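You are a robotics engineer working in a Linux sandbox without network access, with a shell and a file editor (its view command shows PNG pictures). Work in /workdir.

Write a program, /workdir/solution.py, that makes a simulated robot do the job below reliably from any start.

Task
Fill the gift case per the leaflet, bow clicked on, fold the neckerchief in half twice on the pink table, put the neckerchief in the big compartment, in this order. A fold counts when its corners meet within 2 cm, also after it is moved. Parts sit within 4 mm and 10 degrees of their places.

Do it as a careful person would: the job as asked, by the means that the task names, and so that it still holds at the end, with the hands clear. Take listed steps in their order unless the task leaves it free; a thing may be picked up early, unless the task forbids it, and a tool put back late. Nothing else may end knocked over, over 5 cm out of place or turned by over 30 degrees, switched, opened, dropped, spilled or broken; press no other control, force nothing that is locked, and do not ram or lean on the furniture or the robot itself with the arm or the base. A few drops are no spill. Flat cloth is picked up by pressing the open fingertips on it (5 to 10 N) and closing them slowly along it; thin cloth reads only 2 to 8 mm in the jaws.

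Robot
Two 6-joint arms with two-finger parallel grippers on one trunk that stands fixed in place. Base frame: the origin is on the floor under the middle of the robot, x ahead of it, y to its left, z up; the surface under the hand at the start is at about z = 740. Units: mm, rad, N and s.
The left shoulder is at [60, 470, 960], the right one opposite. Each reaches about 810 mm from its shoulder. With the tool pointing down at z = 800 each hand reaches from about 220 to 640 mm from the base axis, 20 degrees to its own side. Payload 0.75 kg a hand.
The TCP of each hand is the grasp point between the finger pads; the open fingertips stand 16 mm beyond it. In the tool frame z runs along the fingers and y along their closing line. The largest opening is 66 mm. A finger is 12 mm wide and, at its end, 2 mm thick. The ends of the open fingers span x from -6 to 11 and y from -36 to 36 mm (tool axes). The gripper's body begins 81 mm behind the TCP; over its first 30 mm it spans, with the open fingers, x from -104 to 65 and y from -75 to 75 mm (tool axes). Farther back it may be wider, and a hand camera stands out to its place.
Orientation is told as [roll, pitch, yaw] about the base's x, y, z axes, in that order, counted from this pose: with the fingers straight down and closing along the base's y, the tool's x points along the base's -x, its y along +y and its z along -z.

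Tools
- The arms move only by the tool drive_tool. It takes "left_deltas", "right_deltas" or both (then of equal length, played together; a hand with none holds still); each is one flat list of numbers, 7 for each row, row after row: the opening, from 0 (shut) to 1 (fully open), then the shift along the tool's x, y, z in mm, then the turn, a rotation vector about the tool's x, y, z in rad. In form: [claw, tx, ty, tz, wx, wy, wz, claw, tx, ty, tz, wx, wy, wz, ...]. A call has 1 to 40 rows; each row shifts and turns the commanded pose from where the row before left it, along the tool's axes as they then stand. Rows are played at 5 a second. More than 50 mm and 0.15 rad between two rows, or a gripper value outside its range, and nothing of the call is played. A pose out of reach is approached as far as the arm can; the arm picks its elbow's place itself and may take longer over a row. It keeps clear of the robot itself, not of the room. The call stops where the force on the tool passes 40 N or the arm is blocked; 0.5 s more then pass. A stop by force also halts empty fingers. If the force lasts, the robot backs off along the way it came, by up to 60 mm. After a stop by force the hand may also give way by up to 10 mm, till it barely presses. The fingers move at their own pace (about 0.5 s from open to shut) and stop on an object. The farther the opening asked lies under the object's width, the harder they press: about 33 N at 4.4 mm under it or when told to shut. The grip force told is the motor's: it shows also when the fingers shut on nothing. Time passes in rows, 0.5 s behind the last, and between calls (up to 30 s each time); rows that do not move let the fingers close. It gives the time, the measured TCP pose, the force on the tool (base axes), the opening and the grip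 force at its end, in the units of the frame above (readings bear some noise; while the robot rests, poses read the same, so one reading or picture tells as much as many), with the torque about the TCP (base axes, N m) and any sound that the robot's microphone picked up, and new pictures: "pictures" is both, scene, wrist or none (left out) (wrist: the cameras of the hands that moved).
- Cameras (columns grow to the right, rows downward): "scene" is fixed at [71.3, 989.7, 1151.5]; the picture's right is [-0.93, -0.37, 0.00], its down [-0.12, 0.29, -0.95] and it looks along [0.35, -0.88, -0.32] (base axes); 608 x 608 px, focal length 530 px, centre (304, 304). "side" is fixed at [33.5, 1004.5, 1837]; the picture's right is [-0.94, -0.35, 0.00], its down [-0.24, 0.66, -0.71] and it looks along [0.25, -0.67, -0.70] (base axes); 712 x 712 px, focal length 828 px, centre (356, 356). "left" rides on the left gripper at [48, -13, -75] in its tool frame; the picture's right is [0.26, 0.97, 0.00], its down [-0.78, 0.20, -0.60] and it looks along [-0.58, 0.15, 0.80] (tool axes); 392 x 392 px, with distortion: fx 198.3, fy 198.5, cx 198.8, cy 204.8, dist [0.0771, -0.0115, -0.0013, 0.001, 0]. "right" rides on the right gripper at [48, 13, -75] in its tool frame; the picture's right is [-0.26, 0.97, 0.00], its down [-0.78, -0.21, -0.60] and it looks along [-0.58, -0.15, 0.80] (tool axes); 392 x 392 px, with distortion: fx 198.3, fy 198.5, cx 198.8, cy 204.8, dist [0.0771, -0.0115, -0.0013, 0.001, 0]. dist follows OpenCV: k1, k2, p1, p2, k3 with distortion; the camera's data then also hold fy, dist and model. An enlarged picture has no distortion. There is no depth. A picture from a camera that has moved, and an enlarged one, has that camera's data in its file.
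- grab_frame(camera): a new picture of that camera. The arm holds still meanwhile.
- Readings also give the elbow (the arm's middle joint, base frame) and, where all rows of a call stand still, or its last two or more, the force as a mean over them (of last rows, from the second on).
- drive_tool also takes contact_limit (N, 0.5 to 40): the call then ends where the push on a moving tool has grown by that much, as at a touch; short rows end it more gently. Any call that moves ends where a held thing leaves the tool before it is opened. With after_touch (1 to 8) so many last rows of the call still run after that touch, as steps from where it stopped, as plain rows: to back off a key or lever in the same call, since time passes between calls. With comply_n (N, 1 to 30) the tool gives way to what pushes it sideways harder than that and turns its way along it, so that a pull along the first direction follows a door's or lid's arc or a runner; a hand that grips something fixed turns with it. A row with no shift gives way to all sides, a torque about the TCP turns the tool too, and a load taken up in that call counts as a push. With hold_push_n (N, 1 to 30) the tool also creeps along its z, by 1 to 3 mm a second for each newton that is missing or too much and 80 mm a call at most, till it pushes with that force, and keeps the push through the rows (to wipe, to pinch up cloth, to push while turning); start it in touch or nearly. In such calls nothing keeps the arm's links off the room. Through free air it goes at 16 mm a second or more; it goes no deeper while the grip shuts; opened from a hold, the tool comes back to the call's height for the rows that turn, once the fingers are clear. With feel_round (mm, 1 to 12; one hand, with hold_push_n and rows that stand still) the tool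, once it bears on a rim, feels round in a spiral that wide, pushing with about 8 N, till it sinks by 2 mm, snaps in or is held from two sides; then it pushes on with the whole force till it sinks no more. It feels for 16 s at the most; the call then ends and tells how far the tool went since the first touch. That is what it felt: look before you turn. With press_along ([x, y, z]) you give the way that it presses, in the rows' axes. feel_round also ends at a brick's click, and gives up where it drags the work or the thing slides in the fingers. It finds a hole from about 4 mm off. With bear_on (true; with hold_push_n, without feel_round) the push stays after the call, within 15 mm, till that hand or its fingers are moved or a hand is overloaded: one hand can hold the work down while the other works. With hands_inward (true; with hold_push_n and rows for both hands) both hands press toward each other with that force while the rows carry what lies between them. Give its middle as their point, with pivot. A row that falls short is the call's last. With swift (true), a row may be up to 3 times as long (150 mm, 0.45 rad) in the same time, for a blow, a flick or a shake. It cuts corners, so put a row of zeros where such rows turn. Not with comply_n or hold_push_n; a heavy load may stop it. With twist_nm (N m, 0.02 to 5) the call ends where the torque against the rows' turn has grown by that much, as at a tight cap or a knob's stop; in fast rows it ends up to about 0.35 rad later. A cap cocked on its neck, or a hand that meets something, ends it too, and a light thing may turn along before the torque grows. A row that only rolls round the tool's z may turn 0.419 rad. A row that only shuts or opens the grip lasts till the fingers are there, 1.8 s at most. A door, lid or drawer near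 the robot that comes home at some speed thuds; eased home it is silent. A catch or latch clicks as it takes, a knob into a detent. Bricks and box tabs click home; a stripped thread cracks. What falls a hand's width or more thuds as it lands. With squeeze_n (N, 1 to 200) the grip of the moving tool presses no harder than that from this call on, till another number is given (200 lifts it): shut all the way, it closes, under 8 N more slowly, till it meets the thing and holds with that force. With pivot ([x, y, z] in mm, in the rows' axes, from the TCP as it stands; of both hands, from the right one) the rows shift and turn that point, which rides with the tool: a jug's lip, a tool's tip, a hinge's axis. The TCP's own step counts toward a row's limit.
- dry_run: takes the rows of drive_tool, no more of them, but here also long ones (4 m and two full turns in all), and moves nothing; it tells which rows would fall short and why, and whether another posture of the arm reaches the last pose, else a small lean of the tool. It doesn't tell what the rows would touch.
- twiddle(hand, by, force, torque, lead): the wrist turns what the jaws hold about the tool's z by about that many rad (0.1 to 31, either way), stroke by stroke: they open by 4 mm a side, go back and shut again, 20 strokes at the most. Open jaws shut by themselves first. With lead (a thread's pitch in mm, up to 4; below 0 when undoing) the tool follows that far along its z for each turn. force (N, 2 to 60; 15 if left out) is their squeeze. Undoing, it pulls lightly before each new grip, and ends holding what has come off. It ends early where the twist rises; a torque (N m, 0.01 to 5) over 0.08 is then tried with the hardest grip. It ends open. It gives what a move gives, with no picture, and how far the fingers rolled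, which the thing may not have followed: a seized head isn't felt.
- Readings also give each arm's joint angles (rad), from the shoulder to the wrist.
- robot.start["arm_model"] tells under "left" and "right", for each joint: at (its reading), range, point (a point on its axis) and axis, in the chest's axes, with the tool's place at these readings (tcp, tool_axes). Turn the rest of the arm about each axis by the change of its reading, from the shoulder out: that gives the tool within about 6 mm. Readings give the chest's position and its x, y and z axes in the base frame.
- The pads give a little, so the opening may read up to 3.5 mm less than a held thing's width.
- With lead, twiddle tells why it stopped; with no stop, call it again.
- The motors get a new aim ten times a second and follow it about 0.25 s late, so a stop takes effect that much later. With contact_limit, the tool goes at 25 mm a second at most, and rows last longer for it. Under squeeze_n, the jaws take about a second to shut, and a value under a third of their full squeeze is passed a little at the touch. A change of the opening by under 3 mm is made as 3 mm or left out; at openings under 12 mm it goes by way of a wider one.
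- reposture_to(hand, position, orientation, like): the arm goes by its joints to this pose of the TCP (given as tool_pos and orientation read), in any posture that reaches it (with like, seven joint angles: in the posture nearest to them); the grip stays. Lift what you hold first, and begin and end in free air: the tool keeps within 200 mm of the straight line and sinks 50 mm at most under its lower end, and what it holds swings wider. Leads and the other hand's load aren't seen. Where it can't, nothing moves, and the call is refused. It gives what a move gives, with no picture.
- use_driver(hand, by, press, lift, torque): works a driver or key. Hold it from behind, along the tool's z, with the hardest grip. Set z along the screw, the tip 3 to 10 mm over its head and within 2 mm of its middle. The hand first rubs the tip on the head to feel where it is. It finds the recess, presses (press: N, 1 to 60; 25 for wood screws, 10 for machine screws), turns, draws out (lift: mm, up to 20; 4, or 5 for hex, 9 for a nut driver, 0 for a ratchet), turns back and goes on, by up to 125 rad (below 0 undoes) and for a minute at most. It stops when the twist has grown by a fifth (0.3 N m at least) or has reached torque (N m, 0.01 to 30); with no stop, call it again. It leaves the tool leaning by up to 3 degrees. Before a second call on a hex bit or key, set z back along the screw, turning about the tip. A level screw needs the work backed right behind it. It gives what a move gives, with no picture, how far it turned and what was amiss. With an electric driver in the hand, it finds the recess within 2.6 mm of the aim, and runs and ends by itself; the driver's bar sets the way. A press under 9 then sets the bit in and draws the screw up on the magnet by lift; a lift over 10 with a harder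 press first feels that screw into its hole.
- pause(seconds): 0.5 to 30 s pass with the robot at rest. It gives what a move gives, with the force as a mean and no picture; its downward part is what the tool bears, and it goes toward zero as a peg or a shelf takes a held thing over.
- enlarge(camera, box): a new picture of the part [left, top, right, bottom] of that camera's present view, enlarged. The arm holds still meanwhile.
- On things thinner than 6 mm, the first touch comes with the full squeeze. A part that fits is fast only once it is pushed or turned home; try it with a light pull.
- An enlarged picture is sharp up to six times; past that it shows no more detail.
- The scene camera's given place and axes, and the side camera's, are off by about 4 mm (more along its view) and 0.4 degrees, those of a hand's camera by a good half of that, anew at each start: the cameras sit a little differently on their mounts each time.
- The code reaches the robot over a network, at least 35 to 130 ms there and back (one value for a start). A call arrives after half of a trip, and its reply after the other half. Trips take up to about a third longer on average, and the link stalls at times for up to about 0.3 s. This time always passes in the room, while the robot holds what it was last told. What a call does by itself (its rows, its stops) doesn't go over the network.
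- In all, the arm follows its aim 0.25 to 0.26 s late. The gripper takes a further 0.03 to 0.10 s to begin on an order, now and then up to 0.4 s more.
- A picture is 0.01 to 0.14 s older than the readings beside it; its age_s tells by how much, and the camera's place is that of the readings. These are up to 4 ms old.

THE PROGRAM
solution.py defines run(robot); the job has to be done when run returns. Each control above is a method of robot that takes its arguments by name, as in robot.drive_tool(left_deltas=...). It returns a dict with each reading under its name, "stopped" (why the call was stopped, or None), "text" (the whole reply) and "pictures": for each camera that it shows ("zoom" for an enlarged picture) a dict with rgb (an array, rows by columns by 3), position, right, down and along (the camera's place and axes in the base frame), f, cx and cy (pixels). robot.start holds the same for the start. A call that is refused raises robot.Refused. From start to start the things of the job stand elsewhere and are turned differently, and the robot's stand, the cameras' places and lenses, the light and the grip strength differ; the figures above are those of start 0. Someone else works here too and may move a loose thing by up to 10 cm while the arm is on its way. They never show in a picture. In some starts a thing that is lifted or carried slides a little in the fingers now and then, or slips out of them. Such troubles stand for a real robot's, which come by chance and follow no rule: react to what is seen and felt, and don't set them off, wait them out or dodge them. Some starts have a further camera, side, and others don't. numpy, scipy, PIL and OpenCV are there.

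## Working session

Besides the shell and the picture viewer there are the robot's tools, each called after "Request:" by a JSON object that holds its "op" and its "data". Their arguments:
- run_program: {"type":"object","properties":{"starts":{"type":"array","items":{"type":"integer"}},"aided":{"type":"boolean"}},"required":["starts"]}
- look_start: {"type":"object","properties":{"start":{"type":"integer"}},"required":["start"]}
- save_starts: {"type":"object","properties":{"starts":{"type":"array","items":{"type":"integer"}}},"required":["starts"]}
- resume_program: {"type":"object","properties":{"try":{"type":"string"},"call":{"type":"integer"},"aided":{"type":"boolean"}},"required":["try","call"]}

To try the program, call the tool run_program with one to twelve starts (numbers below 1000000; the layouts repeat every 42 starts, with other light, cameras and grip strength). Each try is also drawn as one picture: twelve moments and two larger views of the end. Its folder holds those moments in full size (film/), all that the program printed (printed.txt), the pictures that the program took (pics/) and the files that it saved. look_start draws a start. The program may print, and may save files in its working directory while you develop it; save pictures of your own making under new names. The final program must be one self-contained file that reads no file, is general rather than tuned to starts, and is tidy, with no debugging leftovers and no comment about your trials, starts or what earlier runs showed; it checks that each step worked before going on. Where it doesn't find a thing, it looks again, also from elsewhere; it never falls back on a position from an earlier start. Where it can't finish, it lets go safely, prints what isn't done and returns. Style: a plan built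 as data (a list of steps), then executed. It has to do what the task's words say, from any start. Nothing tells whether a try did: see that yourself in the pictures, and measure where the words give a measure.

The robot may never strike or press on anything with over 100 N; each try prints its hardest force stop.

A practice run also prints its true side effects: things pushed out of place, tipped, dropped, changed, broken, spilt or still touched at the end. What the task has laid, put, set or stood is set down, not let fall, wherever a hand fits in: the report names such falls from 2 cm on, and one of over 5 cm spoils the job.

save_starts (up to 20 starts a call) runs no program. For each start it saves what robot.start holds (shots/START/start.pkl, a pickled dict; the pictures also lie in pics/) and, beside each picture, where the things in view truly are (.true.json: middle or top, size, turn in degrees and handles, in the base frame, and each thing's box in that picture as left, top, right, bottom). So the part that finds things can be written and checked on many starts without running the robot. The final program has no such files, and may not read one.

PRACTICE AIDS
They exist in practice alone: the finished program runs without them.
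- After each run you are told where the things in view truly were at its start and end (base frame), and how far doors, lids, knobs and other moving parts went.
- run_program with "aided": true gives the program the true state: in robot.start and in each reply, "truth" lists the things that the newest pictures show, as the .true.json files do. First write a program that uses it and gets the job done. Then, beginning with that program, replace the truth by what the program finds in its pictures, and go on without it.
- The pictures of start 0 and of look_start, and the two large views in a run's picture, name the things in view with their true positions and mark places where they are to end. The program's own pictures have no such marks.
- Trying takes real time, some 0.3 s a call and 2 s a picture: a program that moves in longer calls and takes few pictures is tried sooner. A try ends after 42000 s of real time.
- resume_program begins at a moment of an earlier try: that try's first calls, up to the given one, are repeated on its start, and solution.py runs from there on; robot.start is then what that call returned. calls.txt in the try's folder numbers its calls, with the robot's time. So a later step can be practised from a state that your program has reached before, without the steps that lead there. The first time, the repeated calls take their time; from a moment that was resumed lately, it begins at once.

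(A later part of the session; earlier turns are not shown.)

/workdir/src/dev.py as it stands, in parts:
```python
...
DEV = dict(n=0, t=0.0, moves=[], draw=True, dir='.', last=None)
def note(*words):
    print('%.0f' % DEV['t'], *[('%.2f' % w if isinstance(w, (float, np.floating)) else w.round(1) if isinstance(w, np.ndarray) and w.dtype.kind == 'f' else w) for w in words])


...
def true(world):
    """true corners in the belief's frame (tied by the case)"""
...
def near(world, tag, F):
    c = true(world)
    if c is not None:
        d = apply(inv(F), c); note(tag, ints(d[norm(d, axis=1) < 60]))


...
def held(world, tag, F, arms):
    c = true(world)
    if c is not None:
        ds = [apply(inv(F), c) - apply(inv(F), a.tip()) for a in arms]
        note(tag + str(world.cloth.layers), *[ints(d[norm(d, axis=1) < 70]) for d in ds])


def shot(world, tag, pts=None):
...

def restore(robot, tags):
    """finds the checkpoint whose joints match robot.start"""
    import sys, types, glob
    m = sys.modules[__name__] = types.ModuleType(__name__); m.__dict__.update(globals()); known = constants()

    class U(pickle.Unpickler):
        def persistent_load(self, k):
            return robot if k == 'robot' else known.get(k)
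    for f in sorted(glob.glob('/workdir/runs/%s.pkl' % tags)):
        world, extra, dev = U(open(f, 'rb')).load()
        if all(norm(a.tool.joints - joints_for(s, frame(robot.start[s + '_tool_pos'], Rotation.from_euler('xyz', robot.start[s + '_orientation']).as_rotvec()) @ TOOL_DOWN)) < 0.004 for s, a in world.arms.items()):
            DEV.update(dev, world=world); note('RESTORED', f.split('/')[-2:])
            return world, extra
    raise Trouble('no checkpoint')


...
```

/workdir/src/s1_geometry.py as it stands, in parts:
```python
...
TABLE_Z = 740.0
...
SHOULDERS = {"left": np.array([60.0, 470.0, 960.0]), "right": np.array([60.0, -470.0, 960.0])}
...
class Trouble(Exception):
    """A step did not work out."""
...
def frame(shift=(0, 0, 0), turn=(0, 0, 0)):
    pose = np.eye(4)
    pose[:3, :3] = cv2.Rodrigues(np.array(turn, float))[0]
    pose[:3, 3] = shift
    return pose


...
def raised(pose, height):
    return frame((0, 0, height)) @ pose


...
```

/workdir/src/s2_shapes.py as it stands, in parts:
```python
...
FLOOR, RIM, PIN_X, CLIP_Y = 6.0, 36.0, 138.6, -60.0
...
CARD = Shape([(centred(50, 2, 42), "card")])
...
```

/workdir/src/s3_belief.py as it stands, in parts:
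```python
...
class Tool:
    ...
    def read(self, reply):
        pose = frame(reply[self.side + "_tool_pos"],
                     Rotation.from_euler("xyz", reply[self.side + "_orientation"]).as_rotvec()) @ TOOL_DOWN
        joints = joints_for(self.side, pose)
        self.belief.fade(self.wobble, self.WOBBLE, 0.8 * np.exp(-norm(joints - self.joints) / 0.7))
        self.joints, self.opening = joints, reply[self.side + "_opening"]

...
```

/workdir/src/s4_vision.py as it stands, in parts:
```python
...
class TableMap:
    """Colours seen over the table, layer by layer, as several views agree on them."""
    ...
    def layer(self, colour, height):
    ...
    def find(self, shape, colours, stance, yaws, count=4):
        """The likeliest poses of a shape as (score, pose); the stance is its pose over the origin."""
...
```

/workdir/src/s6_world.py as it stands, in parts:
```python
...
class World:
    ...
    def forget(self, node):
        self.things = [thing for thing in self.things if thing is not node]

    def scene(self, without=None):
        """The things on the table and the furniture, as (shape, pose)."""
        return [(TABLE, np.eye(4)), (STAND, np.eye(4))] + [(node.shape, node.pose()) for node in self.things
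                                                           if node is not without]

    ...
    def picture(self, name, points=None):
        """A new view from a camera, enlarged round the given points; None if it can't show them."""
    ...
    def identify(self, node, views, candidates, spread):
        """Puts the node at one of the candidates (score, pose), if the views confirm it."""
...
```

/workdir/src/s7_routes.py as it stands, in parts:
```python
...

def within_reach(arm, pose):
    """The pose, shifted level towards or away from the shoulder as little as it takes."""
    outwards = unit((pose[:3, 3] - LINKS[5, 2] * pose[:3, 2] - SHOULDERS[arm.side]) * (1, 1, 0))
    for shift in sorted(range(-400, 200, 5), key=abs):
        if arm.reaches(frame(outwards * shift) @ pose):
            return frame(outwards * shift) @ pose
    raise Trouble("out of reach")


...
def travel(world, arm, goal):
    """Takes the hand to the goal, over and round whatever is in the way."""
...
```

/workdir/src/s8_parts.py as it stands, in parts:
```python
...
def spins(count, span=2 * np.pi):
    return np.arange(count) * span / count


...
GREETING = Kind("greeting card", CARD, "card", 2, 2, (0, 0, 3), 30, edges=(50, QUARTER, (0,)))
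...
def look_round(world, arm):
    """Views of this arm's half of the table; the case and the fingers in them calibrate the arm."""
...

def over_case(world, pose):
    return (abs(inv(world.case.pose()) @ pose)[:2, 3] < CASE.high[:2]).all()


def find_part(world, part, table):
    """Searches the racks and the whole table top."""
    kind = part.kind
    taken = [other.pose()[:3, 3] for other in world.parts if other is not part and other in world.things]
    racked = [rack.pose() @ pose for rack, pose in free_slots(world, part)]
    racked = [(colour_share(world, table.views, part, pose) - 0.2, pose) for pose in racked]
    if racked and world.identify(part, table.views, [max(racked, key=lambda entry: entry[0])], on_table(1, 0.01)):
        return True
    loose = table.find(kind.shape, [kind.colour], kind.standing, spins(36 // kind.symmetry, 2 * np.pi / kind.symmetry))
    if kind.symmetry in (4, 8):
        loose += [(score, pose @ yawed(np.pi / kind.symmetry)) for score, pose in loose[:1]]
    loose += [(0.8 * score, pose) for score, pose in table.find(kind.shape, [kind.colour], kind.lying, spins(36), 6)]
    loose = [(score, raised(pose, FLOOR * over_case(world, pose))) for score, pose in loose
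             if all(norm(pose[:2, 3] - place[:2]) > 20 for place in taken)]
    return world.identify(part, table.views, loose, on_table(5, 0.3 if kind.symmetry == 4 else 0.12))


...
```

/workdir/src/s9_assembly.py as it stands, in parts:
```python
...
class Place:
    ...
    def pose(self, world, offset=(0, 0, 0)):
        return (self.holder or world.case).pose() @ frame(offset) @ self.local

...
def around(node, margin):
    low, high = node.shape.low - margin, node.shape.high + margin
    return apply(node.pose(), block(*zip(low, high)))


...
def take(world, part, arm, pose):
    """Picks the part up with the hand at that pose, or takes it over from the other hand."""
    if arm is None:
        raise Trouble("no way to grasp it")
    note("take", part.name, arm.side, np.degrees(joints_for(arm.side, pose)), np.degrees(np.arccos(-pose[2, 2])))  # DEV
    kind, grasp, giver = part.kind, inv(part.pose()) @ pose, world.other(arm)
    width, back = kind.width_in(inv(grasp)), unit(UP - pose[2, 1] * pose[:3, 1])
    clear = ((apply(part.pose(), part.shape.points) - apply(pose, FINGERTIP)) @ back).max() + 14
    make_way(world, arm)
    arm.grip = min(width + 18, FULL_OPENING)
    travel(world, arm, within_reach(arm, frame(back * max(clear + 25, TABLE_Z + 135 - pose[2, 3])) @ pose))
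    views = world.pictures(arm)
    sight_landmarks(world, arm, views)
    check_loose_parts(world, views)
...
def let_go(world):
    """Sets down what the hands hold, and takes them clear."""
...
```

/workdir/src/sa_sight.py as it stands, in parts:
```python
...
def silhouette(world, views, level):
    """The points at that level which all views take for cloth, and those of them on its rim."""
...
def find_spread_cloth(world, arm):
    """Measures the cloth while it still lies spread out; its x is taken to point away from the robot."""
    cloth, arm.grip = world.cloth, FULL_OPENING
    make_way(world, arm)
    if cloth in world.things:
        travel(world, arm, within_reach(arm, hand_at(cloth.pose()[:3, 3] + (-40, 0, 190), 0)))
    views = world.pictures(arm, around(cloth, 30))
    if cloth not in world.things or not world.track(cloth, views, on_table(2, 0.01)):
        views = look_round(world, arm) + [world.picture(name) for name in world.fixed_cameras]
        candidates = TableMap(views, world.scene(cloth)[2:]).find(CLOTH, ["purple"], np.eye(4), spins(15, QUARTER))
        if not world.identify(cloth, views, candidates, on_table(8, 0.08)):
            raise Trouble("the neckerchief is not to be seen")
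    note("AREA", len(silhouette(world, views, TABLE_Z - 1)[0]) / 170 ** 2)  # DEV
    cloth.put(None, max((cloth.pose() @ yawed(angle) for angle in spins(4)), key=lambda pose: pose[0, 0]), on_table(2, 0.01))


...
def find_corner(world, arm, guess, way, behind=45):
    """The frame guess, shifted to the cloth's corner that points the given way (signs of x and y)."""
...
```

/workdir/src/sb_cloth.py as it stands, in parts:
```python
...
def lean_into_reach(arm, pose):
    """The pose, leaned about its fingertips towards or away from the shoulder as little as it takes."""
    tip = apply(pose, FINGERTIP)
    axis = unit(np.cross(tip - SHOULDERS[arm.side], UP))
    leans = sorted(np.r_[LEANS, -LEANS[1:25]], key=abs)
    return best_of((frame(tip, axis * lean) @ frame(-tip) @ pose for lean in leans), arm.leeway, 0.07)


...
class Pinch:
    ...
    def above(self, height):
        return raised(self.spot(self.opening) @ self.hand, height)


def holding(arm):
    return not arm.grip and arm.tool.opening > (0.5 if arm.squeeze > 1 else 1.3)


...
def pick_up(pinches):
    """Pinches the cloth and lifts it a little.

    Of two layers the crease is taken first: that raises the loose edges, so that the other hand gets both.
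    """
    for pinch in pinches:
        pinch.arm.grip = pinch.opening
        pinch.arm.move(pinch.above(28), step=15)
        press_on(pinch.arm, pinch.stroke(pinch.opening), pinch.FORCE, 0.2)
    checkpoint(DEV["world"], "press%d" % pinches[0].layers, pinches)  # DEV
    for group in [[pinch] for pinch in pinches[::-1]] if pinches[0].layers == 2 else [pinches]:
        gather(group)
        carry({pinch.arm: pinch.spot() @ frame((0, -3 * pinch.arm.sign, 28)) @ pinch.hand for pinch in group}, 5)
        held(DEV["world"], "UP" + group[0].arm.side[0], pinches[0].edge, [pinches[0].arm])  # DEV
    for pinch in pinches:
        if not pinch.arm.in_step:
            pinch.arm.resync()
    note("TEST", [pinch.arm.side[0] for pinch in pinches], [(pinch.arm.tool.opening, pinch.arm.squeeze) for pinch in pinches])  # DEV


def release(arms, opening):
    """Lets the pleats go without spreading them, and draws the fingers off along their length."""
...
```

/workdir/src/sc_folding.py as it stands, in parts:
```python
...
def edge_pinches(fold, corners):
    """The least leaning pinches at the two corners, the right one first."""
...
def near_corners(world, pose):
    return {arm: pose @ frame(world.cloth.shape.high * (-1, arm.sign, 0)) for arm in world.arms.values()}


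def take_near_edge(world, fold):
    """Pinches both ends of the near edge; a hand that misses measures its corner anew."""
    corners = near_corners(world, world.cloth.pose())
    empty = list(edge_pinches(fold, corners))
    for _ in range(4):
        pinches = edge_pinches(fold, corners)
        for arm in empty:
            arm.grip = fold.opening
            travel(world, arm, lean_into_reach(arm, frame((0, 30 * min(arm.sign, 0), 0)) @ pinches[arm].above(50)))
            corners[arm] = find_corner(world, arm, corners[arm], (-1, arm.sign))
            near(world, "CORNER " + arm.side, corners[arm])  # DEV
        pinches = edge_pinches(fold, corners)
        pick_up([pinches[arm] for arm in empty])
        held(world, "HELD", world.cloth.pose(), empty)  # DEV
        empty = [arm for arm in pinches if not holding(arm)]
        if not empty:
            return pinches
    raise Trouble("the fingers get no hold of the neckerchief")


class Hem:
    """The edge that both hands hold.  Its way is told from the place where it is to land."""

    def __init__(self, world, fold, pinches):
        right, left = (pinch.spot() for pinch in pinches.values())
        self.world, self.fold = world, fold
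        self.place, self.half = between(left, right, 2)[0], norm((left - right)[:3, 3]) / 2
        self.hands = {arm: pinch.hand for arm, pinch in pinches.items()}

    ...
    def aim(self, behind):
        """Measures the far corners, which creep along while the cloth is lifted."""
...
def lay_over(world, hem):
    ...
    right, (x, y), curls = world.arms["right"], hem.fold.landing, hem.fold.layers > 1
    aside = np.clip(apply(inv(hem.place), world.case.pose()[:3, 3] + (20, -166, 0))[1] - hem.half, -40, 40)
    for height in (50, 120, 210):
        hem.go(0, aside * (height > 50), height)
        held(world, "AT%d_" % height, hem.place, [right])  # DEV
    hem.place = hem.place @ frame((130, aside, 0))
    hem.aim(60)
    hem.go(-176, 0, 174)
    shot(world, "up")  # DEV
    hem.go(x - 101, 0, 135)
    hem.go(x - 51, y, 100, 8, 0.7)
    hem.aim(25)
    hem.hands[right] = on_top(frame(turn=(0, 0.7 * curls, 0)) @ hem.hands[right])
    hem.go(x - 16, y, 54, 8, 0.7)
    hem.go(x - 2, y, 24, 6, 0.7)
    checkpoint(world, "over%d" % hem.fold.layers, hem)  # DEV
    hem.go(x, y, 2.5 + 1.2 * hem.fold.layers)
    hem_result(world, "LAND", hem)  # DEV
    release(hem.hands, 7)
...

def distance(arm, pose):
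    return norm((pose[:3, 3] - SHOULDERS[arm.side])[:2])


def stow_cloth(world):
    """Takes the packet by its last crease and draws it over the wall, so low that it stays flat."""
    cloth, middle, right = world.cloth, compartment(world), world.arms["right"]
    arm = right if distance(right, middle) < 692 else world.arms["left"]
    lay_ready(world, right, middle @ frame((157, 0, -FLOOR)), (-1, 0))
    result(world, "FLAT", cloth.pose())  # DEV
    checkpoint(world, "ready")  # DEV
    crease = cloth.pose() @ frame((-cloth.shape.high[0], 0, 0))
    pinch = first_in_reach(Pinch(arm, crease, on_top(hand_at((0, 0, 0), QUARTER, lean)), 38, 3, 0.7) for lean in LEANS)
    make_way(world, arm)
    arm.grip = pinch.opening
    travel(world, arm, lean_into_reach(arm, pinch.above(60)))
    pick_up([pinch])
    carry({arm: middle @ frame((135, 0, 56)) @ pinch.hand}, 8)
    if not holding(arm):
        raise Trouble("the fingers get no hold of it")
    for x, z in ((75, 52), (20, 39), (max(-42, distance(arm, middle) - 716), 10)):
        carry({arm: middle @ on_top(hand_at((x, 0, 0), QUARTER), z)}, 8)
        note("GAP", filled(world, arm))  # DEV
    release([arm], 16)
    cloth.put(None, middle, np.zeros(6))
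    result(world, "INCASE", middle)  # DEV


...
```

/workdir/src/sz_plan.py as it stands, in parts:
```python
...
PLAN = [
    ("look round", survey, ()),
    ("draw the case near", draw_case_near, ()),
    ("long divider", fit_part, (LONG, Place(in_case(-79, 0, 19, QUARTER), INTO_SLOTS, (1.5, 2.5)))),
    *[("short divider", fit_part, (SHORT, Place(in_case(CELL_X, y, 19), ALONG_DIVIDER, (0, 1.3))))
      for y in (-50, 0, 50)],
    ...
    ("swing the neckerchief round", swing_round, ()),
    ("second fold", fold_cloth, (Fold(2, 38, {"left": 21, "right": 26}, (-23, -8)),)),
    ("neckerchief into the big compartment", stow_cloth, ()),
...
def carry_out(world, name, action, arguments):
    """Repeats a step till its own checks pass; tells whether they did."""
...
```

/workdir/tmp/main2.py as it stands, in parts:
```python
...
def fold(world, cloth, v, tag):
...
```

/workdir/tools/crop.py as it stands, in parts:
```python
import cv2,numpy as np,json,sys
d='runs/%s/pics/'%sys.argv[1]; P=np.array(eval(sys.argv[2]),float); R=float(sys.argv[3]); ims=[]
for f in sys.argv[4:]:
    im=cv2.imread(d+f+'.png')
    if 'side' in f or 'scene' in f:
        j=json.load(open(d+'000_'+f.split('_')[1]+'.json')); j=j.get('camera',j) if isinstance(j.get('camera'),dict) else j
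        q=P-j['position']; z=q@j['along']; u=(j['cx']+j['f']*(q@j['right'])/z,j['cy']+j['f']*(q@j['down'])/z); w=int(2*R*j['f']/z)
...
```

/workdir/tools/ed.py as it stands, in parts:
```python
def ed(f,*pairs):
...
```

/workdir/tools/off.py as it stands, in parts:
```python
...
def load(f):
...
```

```bash
cd /workdir && cat tools/stat.py | head -40; python3 tools/stat.py 100 2>&1 | cut -c1-200 | head -60
```

```text
import re,glob,sys,json,numpy as np,itertools
first=int(sys.argv[1]); last=int(sys.argv[2]) if len(sys.argv)>2 else 999
rows=[]
for d in sorted(glob.glob('runs/*')):
    n=int(d[5:8])
    if n<first or n>last: continue
    try: t=open(d+'/out.txt').read(); s=open(d+'/solution.py').read()
    except: continue
    if 'RESTORED' in t: continue
    m=re.findall(r'PLAN\[14\]\[2\]\[0\].landing = \((-?\d+), (-?\d+)',s) or re.findall(r'Fold\(2, \d+, \{[^}]*\}, \((-?\d+), (-?\d+)',s)
    if not m: continue
    r={'d':d[5:],'land':np.array(m[-1],int)}
    for tag,a,b in re.findall(r'\d+ (\S+) gap \d+ (?:xy \d+ )?(\[\[\S+\]\]) (\[\S+\])',t):
        a=np.array(json.loads(a))
        if len(a)==3: r.setdefault(re.sub(r'[\d_.]','',tag).replace('STROKE','END'),(a,np.array(json.loads(b))))
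    if 'REL' in r and abs(r['REL'][0]).max()<60: rows.append(r)
def gap(a,k=3,side=False):
    c=np.r_[a,[[0,0,0]]][:,:k]
    return max(np.linalg.norm(c[i]-c[j]) for i,j in ([(0,1),(1,2),(2,3),(3,0)] if side else itertools.combinations(range(4),2)))
print(len(rows),[(r['d'][:3],*r['land'].tolist()) for r in rows[::6]])
for tag in ('REL','END','INCASE'):
    R=[r for r in rows if tag in r and (tag=='REL' or 'END' not in r or r['END'][1][0]-r['REL'][1][0]<20)]
    if not R: continue
    A=lambda x,y:np.array([r[tag][0]+np.outer([0,1,1],[*((x,y)-r['land']),0]) for r in R])
    best=min((np.mean([gap(a)**4 for a in A(x,y)]),x,y) for x in range(-45,0) for y in range(-20,5))
    a=A(*best[1:])
    print(tag,len(R),'best landing',best[1:],'mean',a.mean(0).round().tolist(),'sd',a.std(0).round().tolist())
    print('  3D',sorted(int(round(gap(b))) for b in a)); print('  >20: 3D %d xy %d side3D %d'%(sum(gap(b)>20 for b in a),sum(gap(b,2)>20 for b in a),sum(gap(b,3,True)>20 for b in a)))
for r in rows:
    sh=np.outer([0,1,1],[*((-29,-10)-r['land']),0])
    if any(gap(r[t][0]+sh)>18.5 for t in ('END','INCASE') if t in r):
        t=open('runs/'+r['d']+'/out.txt').read()
        print(r['d'],r['land'],re.findall(r'(?:REL1|END1) gap \d+ (?:xy \d+ )?(\S+)',t)[-1:],*[k+str(r[k][0].tolist()).replace(' ','') for k in ('LAND','REL','END','INCASE') if k in r])
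10 [('100', -23, -8), ('105', -23, -8)]
REL 10 best landing (-23, -7) mean [[-2.0, -2.0, 3.0], [4.0, 2.0, 6.0], [-4.0, -2.0, 8.0]] sd [[2.0, 4.0, 4.0], [5.0, 6.0, 4.0], [6.0, 5.0, 3.0]]
  3D [11, 12, 12, 14, 14, 14, 15, 17, 19, 20]
  >20: 3D 0 xy 0 side3D 0
END 10 best landing (-25, -9) mean [[-2.0, -3.0, 1.0], [3.0, 0.0, 3.0], [-5.0, -4.0, 7.0]] sd [[2.0, 4.0, 1.0], [5.0, 7.0, 2.0], [4.0, 4.0, 3.0]]
  3D [12, 12, 12, 13, 13, 13, 14, 16, 16, 17]
  >20: 3D 0 xy 0 side3D 0
INCASE 10 best landing (-27, -10) mean [[-1.0, -5.0, 1.0], [2.0, -3.0, 3.0], [-3.0, -6.0, 7.0]] sd [[3.0, 5.0, 2.0], [6.0, 7.0, 2.0], [4.0, 5.0, 4.0]]
  3D [10, 10, 11, 13, 14, 14, 15, 15, 17, 18]
  >20: 3D 0 xy 0 side3D 0
100_start0 [-23  -8] ['[[5,-6,7],[-6,5,8]]'] LAND[[-1,-3,7],[-6,-1,14],[-19,-5,15]] REL[[-1,-2,0],[-5,0,2],[-18,-7,6]] END[[0,-3,0],[-3,0,2],[-12,-6,6]] INCASE[[1,-6,0],[-2,-4,2],[-9,-7,7]]
```

```bash
cd /workdir && for f in runs/10[025]_*/out.txt; do echo $(echo $f | cut -d/ -f2) $(grep -hE " (REL1|LAND2|REL2|END4|FLAT4|INCASE4) " $f | awk '{print $2,$4,$7}' | tr '\n' ' '); done | cut -c1-300
```

```text
100_start0 REL1 11 [[5,-6,7],[-6,5,8]] LAND2 25 [[-1,-3,7],[-6,-1,14],[-19,-5,15]] REL2 21 [[-1,-2,0],[-5,0,2],[-18,-7,6]] END4 15 [[0,-3,0],[-3,0,2],[-12,-6,6]] FLAT4 16 [[0,-3,0],[-5,-1,2],[-14,-6,6]] INCASE4 13 [[1,-6,0],[-2,-4,2],[-9,-7,7]]
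100_start1 REL1 13 [[-8,-5,9],[2,4,1]] LAND2 28 [[-2,0,1],[-11,6,25],[-16,5,19]] REL2 13 [[-2,-1,1],[0,11,5],[-6,5,8]] END4 14 [[-3,-1,1],[1,12,3],[-4,3,6]] FLAT4 13 [[-2,0,0],[3,12,3],[-3,5,6]] INCASE4 14 [[-2,-3,0],[4,10,2],[1,1,4]]
100_start11 REL1 10 [[-1,-5,6],[1,6,8]] LAND2 30 [[-2,0,6],[-11,-4,26],[-11,-4,27]] REL2 15 [[-1,1,5],[-3,-8,12],[-4,-8,12]] END4 11 [[-1,-1,0],[-1,-10,5],[0,-7,6]] FLAT4 12 [[-1,-1,0],[-3,-11,5],[-2,-7,6]] INCASE4 11 [[-1,-3,0],[-2,-10,5],[1,-7,5]]
100_start16 REL1 7 [[3,-7,0],[0,6,4]] LAND2 22 [[-6,-8,3],[-9,5,19],[-10,-5,18]] REL2 11 [[-6,-9,2],[3,-3,2],[-2,-6,5]] END4 15 [[-5,-10,2],[5,-2,2],[4,-2,11]] FLAT4 15 [[-5,-9,2],[5,-2,2],[4,-2,11]] INCASE4 21 [[-6,-11,3],[5,-2,2],[5,0,17]]
100_start27 REL1 16 [[7,-6,13],[3,4,1]] LAND2 27 [[-2,-5,12],[-3,-9,25],[-11,-9,22]] REL2 20 [[-2,-6,12],[3,-10,15],[-8,-9,15]] END4 12 [[0,-6,0],[4,-11,1],[-5,-9,3]] FLAT4 12 [[0,-7,0],[3,-12,0],[-5,-10,3]] INCASE4 12 [[0,-9,3],[4,-10,5],[-2,-9,7]]
100_start29 REL1 17 [[-5,-3,1],[-3,7,15]] LAND2 26 [[0,4,1],[-11,11,21],[-17,-1,14]] REL2 15 [[1,6,0],[1,9,3],[-7,-3,6]] END4 12 [[0,5,0],[1,8,3],[-6,-1,7]] FLAT4 12 [[1,5,0],[2,7,3],[-7,-1,6]] INCASE4 10 [[1,5,0],[4,9,3],[1,0,5]]
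105_start46 REL1 10 [[3,-5,5],[4,7,6]] LAND2 31 [[-2,-2,5],[-5,4,30],[-9,1,26]] REL2 15 [[-1,-2,5],[12,2,5],[-1,-2,8]] END4 16 [[-2,-2,3],[13,3,3],[-1,-2,8]] FLAT4 22 [[-2,-5,3],[11,-3,3],[-9,-10,6]] INCASE4 16 [[0,-5,2],[15,-6,2],[1,-7,8]]
105_start56 REL1 12 [[8,-8,3],[2,7,0]] LAND2 26 [[-2,-7,5],[-5,3,25],[-8,-5,23]] REL2 11 [[-2,-6,0],[7,1,2],[1,-6,7]] END4 14 [[-2,-8,0],[7,3,1],[1,-7,3]] FLAT4 13 [[-2,-8,0],[7,2,1],[0,-8,4]] INCASE4 14 [[0,-10,0],[9,1,1],[6,-8,2]]
105_start58 REL1 8 [[1,-4,0],[3,8,2]] LAND2 25 [[0,-4,1],[-1,4,24],[-7,1,21]] REL2 12 [[0,-4,0],[10,2,2],[4,0,5]] END4 16 [[-1,-6,0],[12,4,2],[0,-3,4]] FLAT4 15 [[0,-6,0],[11,3,2],[-2,-4,5]] INCASE4 17 [[0,-9,0],[13,2,2],[4,-5,4]]
105_start61
105_start63 REL1 15 [[-1,-12,9],[8,6,4]] LAND2 22 [[-7,0,3],[-5,5,20],[-16,6,14]] REL2 17 [[-7,-1,3],[9,1,7],[-3,5,8]] END4 18 [[-7,0,3],[10,4,6],[-4,5,12]] FLAT4 16 [[-6,0,3],[10,1,6],[-4,4,11]] INCASE4 20 [[-7,-1,4],[12,4,6],[2,6,10]]
105_start67 REL1 18 [[11,-13,7],[6,7,0]]
```

```bash
cd /workdir && cat tools/b.sh tools/f.sh tmp/full.py tmp/cloth.py; cat tools/ed.py; grep -n "class TableMap" -A62 src/s4_vision.py; grep -n "CARD\b\|SHORT_RACK =\|LONG_RACK =\|^def on_table" -A2 src/s2_shapes.py src/s3_belief.py | head -40; awk '/CHECKPOINT step10/{f=1} f' runs/105_start61/out.txt | cut -c1-150 | grep -v "gift case" | head -40
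```

```text
# build dev solution with a main from stdin
rm -rf tmp/var; mkdir tmp/var; cat src/s*.py src/dev.py > solution.py; cat >> solution.py; echo 'run = devrun(main)' >> solution.py; python3 -c "exec(open('solution.py').read())"
# final build
cat src/s*.py | grep -v '# DEV$' > solution.py; python3 -c "exec(open('solution.py').read())"; python3 -m pyflakes solution.py 2>/dev/null; grep -n -E "note\(|DEV|checkpoint" solution.py; wc solution.py
def main(robot):
    DEV.update(draw=False, checkpoints=True, shots=False)
    all_steps(robot)
def main(robot):
    DEV.update(draw=False, checkpoints=True, shots=False)
    globals()['TRIES'] = 2
    all_steps(robot, 12)
def ed(f,*pairs):
    import glob
    f=glob.glob(f'src/{f}*')[0];s=open(f).read()
    for a,b in zip(pairs[::2],pairs[1::2]):
        if isinstance(a,tuple):
            assert s.count(a[0])==1,(s.count(a[0]),a[0]);i=s.index(a[0]);j=s.index(a[1],i+1) if a[1] else len(s);s=s[:i]+b+s[j:]
        else:
            assert s.count(a)==1,(s.count(a),a);s=s.replace(a,b)
    open(f,'w').write(s)
261:class TableMap:
262-    """Colours seen over the table, layer by layer, as several views agree on them."""
263-    CELL = 4.0
264-    XS, YS = np.arange(150, 950, CELL), np.arange(-850, 850, CELL)
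265-
266-    def __init__(self, views, known=()):
267-        self.views, self.layers = views, {}
268-        self.depths = [np.minimum(cast(view, view.arms + [(STAND, np.eye(4)), *known], view.grid(100))[0], 1e4)
269-                       for view in views]
270-        patches = cv2.findContours(cv2.erode(np.uint8(self.layer("table", 1) > 0.3), np.ones((7, 7))),
271-                                   cv2.RETR_EXTERNAL, cv2.CHAIN_APPROX_SIMPLE)[0]
272-        patches = [patch for patch in patches if cv2.contourArea(patch) > 300]
273-        self.top = np.full((len(self.XS), len(self.YS)), not patches, np.uint8)
274-        if patches:
275-            cv2.fillConvexPoly(self.top, cv2.convexHull(np.vstack(patches)), 1)
276-        self.top &= np.any([norm(self.grid(0) - shoulder, axis=2) < 850 for shoulder in SHOULDERS.values()], 0)
277-
278-    def grid(self, height):
279-        return np.stack(np.meshgrid(self.XS, self.YS, [TABLE_Z + height], indexing="ij"), -1)[:, :, 0]
280-
281-    def layer(self, colour, height):
282-        if height not in self.layers:
283-            seen, total, grid = dict.fromkeys(COLOURS, 0), 0.6, self.grid(height)
284-            for view, depth in zip(self.views, self.depths):
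285-                at, distance = np.float32(view.project(grid)), norm(grid - view.pose[:3, 3], axis=2)
286-                free = cv2.erode(depth.reshape(100, 100).astype(np.float32), np.ones((3, 3)))
287-                sharpness = np.float32(np.minimum(1, 2.5 * view.focal[0] / distance) ** 2)
288-                weight = view.shows(at) * (sample(free, at / view.size * 100 - 0.5) > distance) * sharpness
289-                seen, total = {name: seen[name] + view.chance(at, name) * weight for name in seen}, total + weight
290-            seen["rack"] += seen["ply"]  # it is partly hidden by the dividers that stand in it
291-            self.layers[height] = {name: seen[name] / total for name in seen}
292-        return self.layers[height][colour]
293-
294-    def find(self, shape, colours, stance, yaws, count=4):
295-        """The likeliest poses of a shape as (score, pose); the stance is its pose over the origin."""
296-        half = int(shape.radius / self.CELL) + 5
297-        steps, top = np.arange(-half, half + 1) * self.CELL, apply(stance, shape.points)[:, 2].max()
298-        slices, found, best = [], [], []
299-        heights = (1, 9) if "ply" in colours and top < 14 else [height for height in (1, 14, 30, 54) if height < top]
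300-        for height, colour in itertools.product(heights, colours):
301-            grid = np.stack(np.meshgrid(steps, steps, [top / 2 if top < 14 else height], indexing="ij"), -1)
302-            distances = shape.distances(apply(inv(stance), grid.reshape(-1, 3)))
303-            distance = distances[:, shape.colours == colour].min(1).reshape(len(steps), -1)
304-            inside, around = distance < 1, (distance > 6) & (distance < 20)
305-            if inside.any():
306-                slices.append((self.layer(colour, height), np.float32(inside / inside.sum() - 0.7 * around / around.sum())))
307-        for yaw in yaws:
308-            spin = cv2.getRotationMatrix2D((half, half), np.degrees(yaw), 1)
309-            scores = sum(cv2.filter2D(layer, -1, cv2.warpAffine(kernel, spin, kernel.shape),
310-                                      borderType=cv2.BORDER_CONSTANT) for layer, kernel in slices)
311-            scores *= self.top / len(slices)
312-            for _ in range(count):
313-                i, j = np.unravel_index(scores.argmax(), scores.shape)
314-                found.append((scores[i, j], frame((self.XS[i], self.YS[j], TABLE_Z), (0, 0, yaw)) @ stance))
315-                scores[max(i - 6, 0):i + 7, max(j - 6, 0):j + 7] = -1
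316-        for score, pose in sorted(found, key=lambda entry: -entry[0]):
317-            if all(norm(pose[:3, 3] - other[:3, 3]) > 25 or pose[:3, 2] @ other[:3, 2] < 0.3 for _, other in best):
318-                best.append((score, pose))
319-        return best[:count]
src/s2_shapes.py:128:LONG_RACK = Shape([(block((-110, 110), (-18, 18), (0, 18)), "rack")])
src/s2_shapes.py:129:SHORT_RACK = Shape([(block((-34, 34), (-66, 66), (0, 18)), "rack")])
src/s2_shapes.py-130-LEAFLET = Shape([(np.vstack([block((0, 5), (-210, 210), (0,)), block((122, 127), (-210, 210), (265,))]), "paper"),
src/s2_shapes.py-131-                 (np.vstack([block((8, 193), (-170, 170), (0,)), block((118,), (-170, 170), (230,))]), None)])
--
src/s2_shapes.py:142:CARD = Shape([(centred(50, 2, 42), "card")])
src/s2_shapes.py-143-BOW = Shape([(turned([(8.1, -12), (8.1, 0)]), "red")]
src/s2_shapes.py-144-            + [(petal([(3, 1.5), (12.5, -1.9), (16.5, -0.4), (19.2, 2.6), (17.8, 5), (13.4, 4.7)], 8.2, k), "red")
--
src/s3_belief.py:7:def on_table(shift, turn):
src/s3_belief.py-8-    """The spread of a pose that can only slide and turn on a level surface."""
src/s3_belief.py-9-    return shift, shift, 0, 0, 0, turn
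380 CHECKPOINT step10 305
380 PLAN greeting card 2.18
380 take greeting card left [-17.2  25.6 120.8  -9.6  62.7 -10.6] 30.00
387 candidate greeting card [281.5 366.8 767. ] -0.00 0.84
387 ERR greet [-1.5  0.   0. ] 0 MISSING []
390 settle 2 [ 0.9 -0.3  0.2] [-4.  -4.9 -2.4]
392 settle 0 [ 0.7 -0.7  0.1] [-0.3 -0.6  5.4]
392 gripped 1.10 20.30 [0.3 1.3 3.5]
396 STOP ['stopped in row 6 (left hand): the held thing left the tool; the commanded pose is now the measured one']
greeting card: the arm was stopped
396 TROUBLE the arm was stopped
418 candidate greeting card [281.6 295.4 767. ] 0.24 0.25
418 candidate greeting card [320.3 346.9 761. ] 0.18 0.46
418 candidate greeting card [ 820.3 -166.8  761. ] 0.13 0.00
418 candidate greeting card [729.  236.5 761. ] 0.10 0.43
418 candidate greeting card [850.8 247.5 761. ] 0.10 0.41
418 candidate greeting card [ 797.6 -162.7  741. ] 0.08 0.43
418 candidate greeting card [ 797.4 -163.2  741. ] 0.08 0.43
418 candidate greeting card [ 791.9 -166.7  741. ] 0.08 0.38
418 candidate greeting card [ 793.1 -165.3  741. ] 0.08 0.47
418 candidate greeting card [830.7 227.7 741. ] 0.08 0.63
418 candidate greeting card [830.7 227.7 741. ] 0.08 0.67
greeting card: no way to grasp it
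418 TROUBLE no way to grasp it
greeting card: no way to grasp it
418 TROUBLE no way to grasp it
greeting card: no way to grasp it
418 TROUBLE no way to grasp it
greeting card: no way to grasp it
418 TROUBLE no way to grasp it
greeting card: no way to grasp it
418 TROUBLE no way to grasp it
418 FAILED greeting card
real 614.3499586582184 cpu 56.49293944
```

```bash
cd /workdir && ls runs/105_start61/pics | grep png | tail -9 | tr '\n' ' '; python3 tools/crop.py 105_start61 308,342,759 70 $(ls runs/105_start61/pics | grep png | tail -8 | sed 's/.png//'); python3 - <<'E'
import pickle
log=pickle.load(open('runs/105_start61/log.pkl','rb'))
for n,k,r in log[-3:]:
    print([t for t in r.get('truth',[]) if 'card' in t['name'] or 'rack' in t['name']])
E
```

```text
346_zoom.png 358_left.png 361_left.png 363_left.png 365_left.png 367_left.png 369_left.png 370_scene.png 371_side.png [{'name': 'greeting card', 'centre': [308.0, 342.0, 759.0], 'size': [50.0, 2.0, 42.0], 'yaw': 10.0, 'tilt': 90, 'foot_top_z': [758.0, 760.0]}]
[{'name': 'greeting card', 'centre': [308.0, 342.0, 759.0], 'size': [50.0, 2.0, 42.0], 'yaw': 10.0, 'tilt': 90, 'foot_top_z': [758.0, 760.0]}]
[{'name': 'greeting card', 'centre': [308.0, 342.0, 759.0], 'size': [50.0, 2.0, 42.0], 'yaw': 10.0, 'tilt': 90, 'foot_top_z': [758.0, 760.0]}]
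```

View /workdir/tmp/m.png

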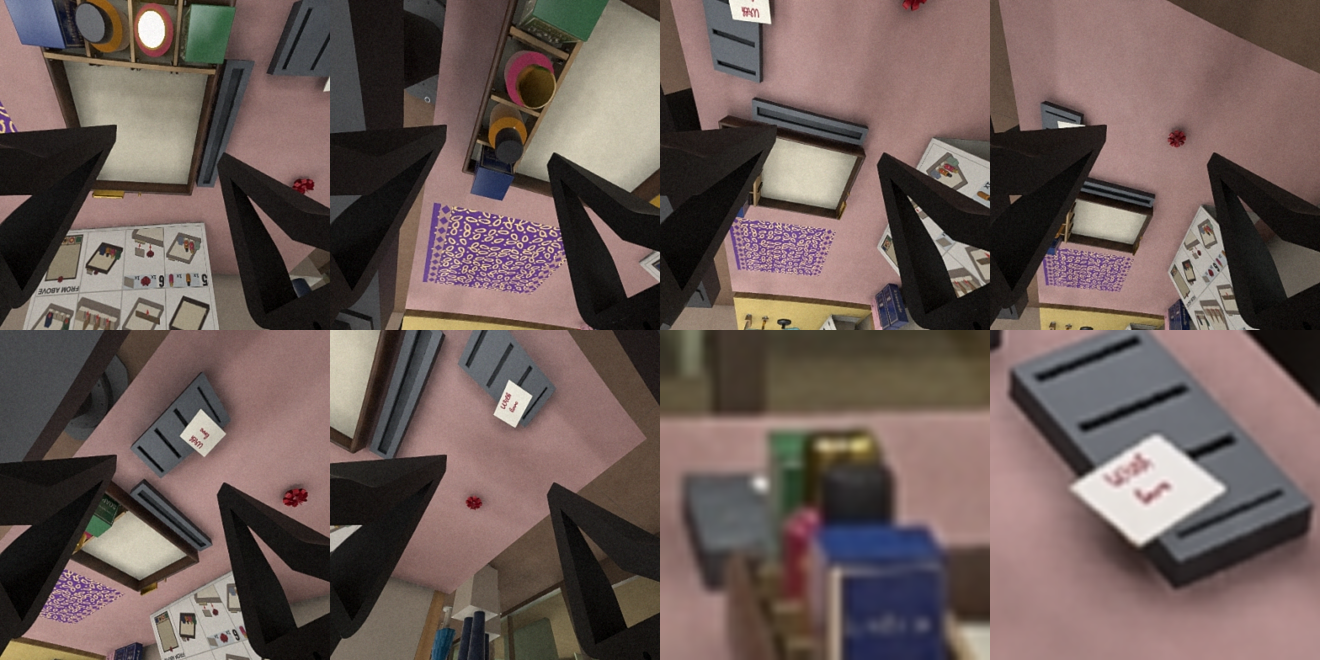

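```bash
cd /workdir && grep -n "^UNSEEN\|^FLOOR" src/*.py; python3 - <<'E'
import glob,json,numpy as np
best={}
for f in glob.glob('shots/*/pics/*.true.json'):
    t=json.load(open(f)); t=t if isinstance(t,list) else t.get('things',t)
    for x in t:
        if any(k in x['name'] for k in ('box','bottle','bow','divider','card')) and 'centre' in x:
            c=np.array(x['centre'][:2]); d=min(np.hypot(*(c-(60,470))),np.hypot(*(c-(60,-470))))
            best[(f.split('/')[1],x['name'])]=(round(d),c.tolist())
print(sorted(best.items(),key=lambda e:-e[1][0])[:8]); print(len({k[0] for k in best}))
E
cat tmp/drop.py
```

```text
src/s2_shapes.py:118:FLOOR, RIM, PIN_X, CLIP_Y = 6.0, 36.0, 138.6, -60.0
src/s4_vision.py:218:UNSEEN = 0.36  # the share that is credited to an outline which no view shows
[(('22', 'amber oil bottle'), (696, [723.0, 257.0])), (('12', 'amber oil bottle'), (694, [710.0, 227.0])), (('6', 'rose water bottle'), (675, [722.0, 339.0])), (('1', 'red bow'), (669, [650.0, 154.0])), (('2', 'amber oil bottle'), (668, [616.0, 100.0])), (('5', 'soap box'), (663, [672.0, 214.0])), (('0', 'red bow'), (660, [688.0, 268.0])), (('7', 'amber oil bottle'), (658, [669.0, 220.0]))]
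32
def main(robot):
    DEV.update(draw=True, checkpoints=True, shots=False)
    globals()['TRIES'] = 4
    done, old, dice = set(), insert, np.random.default_rng(int(robot.start['left_tool_pos'][0] * 10))
    def dropping(world, arm, place):
        part = arm.held
        if part.kind not in done and not place.holder:
            done.add(part.kind)
            spot = next(p for p in resting_places(world, arm) if p.holder not in world.racks).pose(world)[:3, 3]
            pose = frame(spot + 55 * UP - part.pose()[:3, 3]) @ arm.pose()
            travel(world, arm, within_reach(arm, pose @ frame(turn=(dice.choice([-.5, .5]), 0, dice.uniform(-1, 1)))))
            for g in (66, 0):
                with contextlib.suppress(Trouble): arm.set_grip(g)
            world.picture(world.fixed_cameras[-1])
            note('DROPPED', [(t['centre'], t['yaw'], t['tilt']) for t in DEV['truth'] if t['name'] == part.name])
            raise Slipped('dropped')
        return old(world, arm, place)
    globals()['insert'] = dropping
    world = DEV['world'] = World(robot)
    for k, (name, f, a) in enumerate(PLAN[:12]):
        if k not in (4, 5, 7):
            note('STEP', name); checkpoint(world, 'step%d' % k)
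            if not carry_out(world, name, f, a): note('FAILED', name)
```

```bash
cd /workdir && python3 - <<'E'
exec(open('tools/ed.py').read())
ed('s4', '''    def find(self, shape, colours, stance, yaws, count=4):
        """The likeliest poses of a shape as (score, pose); the stance is its pose over the origin."""''',
'''    def find(self, shape, colours, stance, yaws, count=4, level=0):
        """The likeliest poses of a shape at that level as (score, pose); the stance is its pose over the origin."""''',
'''                slices.append((self.layer(colour, height), np.float32(inside / inside.sum() - 0.7 * around / around.sum())))
''','''                kernel = np.float32(inside / inside.sum() - 0.7 * around / around.sum())
                slices.append((self.layer(colour, level + height), kernel))
''', 'frame((self.XS[i], self.YS[j], TABLE_Z), (0, 0, yaw))', 'frame((self.XS[i], self.YS[j], TABLE_Z + level), (0, 0, yaw))')
ed('s8', ('def over_case', 'def find_part'), '''def level_under(world, pose):
    """How high over the table a part would rest there."""
    for node in world.things:
        spot = (inv(node.pose()) @ pose)[:2, 3]
        if node not in world.parts and (spot > node.shape.low[:2]).all() and (spot < node.shape.high[:2]).all():
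            return FLOOR if node is world.case else node.shape.high[2]
    return 0


''', ('    loose += [(0.8 * score, pose)', '    return world.identify(part, table.views, loose'), '''    loose = [(score, pose, 0) for score, pose in loose]
    for level in (0, RACK_TOP) if kind.edges else (0,):
        lying = table.find(kind.shape, [kind.colour], kind.lying, spins(36), 6, level)
        loose += [(0.8 * score, pose, level) for score, pose in lying]
    loose = [(score, raised(pose, level_under(world, pose) - level)) for score, pose, level in loose
             if abs(level_under(world, pose) - level) < 9 and min(distance(arm, pose) for arm in world.arms.values()) < 780
             and all(norm(pose[:2, 3] - place[:2]) > 20 for place in taken)]
''')
ed('s2', 'FLOOR, RIM, PIN_X, CLIP_Y = 6.0, 36.0, 138.6, -60.0', 'FLOOR, RIM, PIN_X, CLIP_Y, RACK_TOP = 6.0, 36.0, 138.6, -60.0, 18',
 '(-18, 18), (0, 18)), "rack"', '(-18, 18), (0, RACK_TOP)), "rack"', '(-66, 66), (0, 18))', '(-66, 66), (0, RACK_TOP))')
ed('sc', ('def distance(arm', 'def stow_cloth'), '',
 ('def take_near_edge', 'class Hem'), '''def take_near_edge(world, fold):
    """Each hand measures its corner of the near edge from close by and pinches it."""
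    corners = near_corners(world, world.cloth.pose())
    for arm, pinch in edge_pinches(fold, corners).items():
        arm.grip = fold.opening
        travel(world, arm, lean_into_reach(arm, frame((0, 30 * min(arm.sign, 0), 0)) @ pinch.above(50)))
        corners[arm] = find_corner(world, arm, corners[arm], (-1, arm.sign))
        near(world, "CORNER " + arm.side, corners[arm])  # DEV
    pinches = edge_pinches(fold, corners)
    pick_up(list(pinches.values()))
    held(world, "HELD", world.cloth.pose(), pinches)  # DEV
    return pinches


''', '''    shot(world, "up")  # DEV
''', '''    shot(world, "up")  # DEV
    hem.aim(90)
''')
ed('s7', 'def within_reach', '''def distance(arm, pose):
    return norm((pose[:3, 3] - SHOULDERS[arm.side])[:2])


def within_reach''')
ed('sb', '''pinches[0].edge, [pinches[0].arm])  # DEV
''', '''pinches[0].edge, [pinches[0].arm])  # DEV
        if not all(holding(pinch.arm) for pinch in group):
            raise Trouble("the fingers get no hold of the neckerchief")
''')
ed('sc', '''    if not holding(arm):
        raise Trouble("the fingers get no hold of it")
''', '''    if not holding(arm):
        raise Trouble("it has slipped out")
''')
ed('sa', '''    note("AREA", len(silhouette(world, views, TABLE_Z - 1)[0]) / 170 ** 2)  # DEV
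''', '''    if len(silhouette(world, views, TABLE_Z - 1)[0]) < 0.62 * 170 ** 2:
        raise Trouble("the neckerchief does not lie spread out")
''')
ed('sz', '(-23, -8)', '(-26, -9)')
ed('s9', '''    if arm is None:
        raise Trouble("no way to grasp it")''', '''    if arm is None:
        if not part.parent:
            world.forget(part)
        raise Trouble("no way to grasp it")''')
E
grep -h AREA runs/10*/out.txt | awk '{print $3}' | sort | tr '\n' ' '; grep -n "def restore" -A16 src/dev.py | tail -6 | cut -c1-260; tail -3 runs/105_start61/calls.txt
```

```text
0.78 0.83 0.91 0.91 0.91 0.91 0.92 0.98 0.98 0.98 0.99 0.99 210-            DEV.update(dev, world=world); note('RESTORED', f.split('/')[-2:])
211-            return world, extra
212-    raise Trouble('no checkpoint')
213-
214-
215-def draw_silhouette(views, grid, mask, free):
335 418.5 s grab_frame
336 418.7 s grab_frame
337 418.8 s grab_frame
```

```bash
cd /workdir && python3 - <<'E'
exec(open('tools/ed.py').read())
ed('sb', '''            raise Trouble("the fingers get no hold of the neckerchief")
''', '''            release([pinch.arm for pinch in pinches], group[0].opening)
            raise Trouble("the fingers get no hold of the neckerchief")
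''')
ed('dev', 'def restore(robot, tags):', 'def restore(robot, tags, force=False):', '        if all(norm(a.tool.joints', '''        if force:
            for a in world.arms.values():
                a.read(robot.start); a.command, a.in_step = a.tool.joints, False
        if all(norm(a.tool.joints''')
E
sh tools/b.sh <<'E'
def main(robot):
    DEV.update(draw=True, checkpoints=False, shots=False)
    world, _ = restore(robot, '105_start61/cp_step10', True)
    world.forget(next(p for p in world.parts if p.kind is GREETING))
    globals()['TRIES'] = 3
    note(carry_out(world, *PLAN[10]))
E
```

```text
(no output)
```

Request:
{"op": "resume_program", "data": {"try": "105_start61", "call": 337, "aided": true}}

```text
start 61: the program ran to its end; ended at 479 s after 42 calls; force stops 0; side effects: none; picture: runs/106_start61/film.png
truly, at the start (base frame, mm): long divider middle [701.0, 384.0, 759.0], turned -32.0 degrees; short divider middle [285.0, 333.0, 765.0], turned -90.0 degrees; short divider middle [285.0, 297.0, 765.0], turned -90.0 degrees; short divider middle [285.0, 261.0, 765.0], turned -90.0 degrees; greeting card middle [285.0, 369.0, 767.0], turned 0.0 degrees; soap box middle [492.0, 258.0, 779.0], turned 45.0 degrees; rose water bottle middle [439.0, 463.0, 785.0], turned -157.0 degrees; amber oil bottle middle [607.0, 260.0, 785.0], turned -116.0 degrees; incense box middle [372.0, 492.0, 779.0], turned -172.0 degrees; red bow middle [512.0, 401.0, 752.0], turned -109.0 degrees; neckerchief middle [397.0, -314.0, 740.0], its own corners [[220.0, -152.0, 740.0], [235.0, -491.0, 740.0], [574.0, -476.0, 740.0], [559.0, -137.0, 740.0]], 100% lying open; pink table top [580.0, -70.0, 740.0], turned -90.0 degrees; big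 compartment top [447.0, 45.0, 746.0], turned -90.0 degrees; gift case middle [415.0, 45.0, 765.0], turned -90.0 degrees
truly, at the end (base frame, mm): long divider middle [316.0, 66.0, 765.0], turned 90.0 degrees; short divider middle [287.0, 66.0, 765.0], turned -90.0 degrees; short divider middle [286.0, 16.0, 765.0], turned -91.0 degrees; greeting card middle [308.0, 342.0, 759.0], turned 10.0 degrees; soap box middle [286.0, 142.0, 785.0], turned 0.0 degrees; rose water bottle middle [286.0, 91.0, 791.0], turned 146.0 degrees; amber oil bottle middle [286.0, 41.0, 791.0], turned -150.0 degrees; incense box middle [287.0, -9.0, 785.0], turned 91.0 degrees; red bow middle [512.0, 401.0, 752.0], turned -109.0 degrees; neckerchief middle [397.0, -314.0, 740.0], its own corners [[220.0, -152.0, 740.0], [235.0, -491.0, 740.0], [574.0, -476.0, 740.0], [559.0, -137.0, 740.0]], 100% lying open; pink table top [580.0, -70.0, 740.0], turned -90.0 degrees; big compartment top [426.0, 66.0, 746.0], turned -90.0 degrees; gift case middle [394.0, 66.0, 765.0], turned -90.0 degrees
```

```bash
cd /workdir && cut -c1-170 runs/106_*/out.txt | grep -v "gift case" | head -70
```

```text
380 RESTORED ['105_start61', 'cp_step10.pkl']
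439 candidate greeting card [281.4 295.4 767. ] 0.23 0.26
439 candidate greeting card [320.8 346.3 761. ] 0.18 0.50
439 candidate greeting card [340.1 129.1 767. ] 0.10 0.24
439 PLAN greeting card 2.61
439 take greeting card left [-39.4  28.6 116.5  20.9  60.8  24.1] 30.00
447 GONE ['greeting card']
447 candidate greeting card [281.4 366.3 767. ] 0.19 0.15
447 candidate greeting card [315.7 345.2 761. ] 0.18 0.34
greeting card: it has been moved
447 TROUBLE it has been moved
468 candidate greeting card [281.8 295.4 767. ] 0.24 0.22
468 candidate greeting card [320.6 346.6 761. ] 0.19 0.48
468 candidate greeting card [328.9 129.  767. ] 0.10 0.27
468 PLAN greeting card 2.60
468 take greeting card left [-39.1  28.7 116.3  20.6  61.   23.8] 30.00
475 GONE ['greeting card']
475 candidate greeting card [281.5 365.2 767. ] 0.18 0.13
475 candidate greeting card [316.6 336.1 761. ] 0.17 0.39
greeting card: it has been moved
475 TROUBLE it has been moved
475 PLAN greeting card 2.61
475 take greeting card left [-41.8  28.5 116.7  21.5  60.5  24.7] 30.00
479 GONE ['greeting card']
479 candidate greeting card [281.9 367.  767. ] 0.19 0.14
479 candidate greeting card [324.9 347.9 761. ] 0.18 0.34
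greeting card: it has been moved
479 TROUBLE it has been moved
479 False
real 56.99492001533508 cpu 10.713268545
```

```bash
cd /workdir && cat > tools/replay.py <<'E'
import pickle,glob,sys,numpy as np,cv2
src=''.join(open(f).read() for f in sorted(glob.glob('/workdir/src/s*.py'))+['/workdir/src/dev.py'])
exec(src)
class Replay:
    """plays back the replies of a run, whatever is asked"""
    class Refused(Exception): pass
    def __init__(s,run,at=0):
        s.log=pickle.load(open('/workdir/runs/%s/log.pkl'%run,'rb')); s.at=at
        files=sorted(glob.glob('/workdir/runs/%s/pics/*.png'%run),key=lambda f:int(f.split('/')[-1].split('_')[0]))
        calls=[r for n,k,r in s.log[1:] if n in('grab_frame','enlarge')]
        for r,f in zip(calls[::-1],files[::-1]): r['file']=f
        s.start=s.log[at][2]
    def __getattr__(s,name):
        def call(**k):
            if name in('grab_frame','enlarge'):
                s.at=next(i for i in range(s.at+1,len(s.log)) if s.log[i][0]==name and s.log[i][1]['camera']==k['camera'])
                r=s.log[s.at][2]
                for p in r['pictures'].values(): p['rgb']=cv2.imread(r['file'])[...,::-1].copy()
                if r.get('truth'): DEV['truth']=r['truth']
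            elif s.log[s.at+1][0] not in('grab_frame','enlarge'): s.at+=1
            return s.log[s.at][2]
        return call
E
cat > tmp/t.py <<'E'
exec(open('tools/replay.py').read())
DEV.update(draw=False)
robot=Replay('106_start61'); world,_=restore(robot,'105_start61/cp_step10',True)
part=next(p for p in world.parts if p.kind is GREETING); world.forget(part)
let_go(world)
views = look_round(world, world.arms['left']) + [world.picture(name) for name in world.fixed_cameras]
for known in (world.scene()[2:], [(n.shape,n.pose()) for n in world.things if n not in world.racks+[world.case]]):
    table=TableMap(views,known)
    for level in (0,6,18):
        print(level,[(round(float(s),2),p[:3,3].round().tolist()) for s,p in table.find(CARD,['card'],GREETING.lying,spins(36),6,level)])
E
python3 tmp/t.py
```

```text
Traceback (most recent call last):
  File "/workdir/tmp/t.py", line 3, in <module>
    robot=Replay('106_start61'); world,_=restore(robot,'105_start61/cp_step10',True)
                                         ~~~~~~~^^^^^^^^^^^^^^^^^^^^^^^^^^^^^^^^^^^^
  File "<string>", line 2395, in restore
ModuleNotFoundError: No module named '<run_path>'
```

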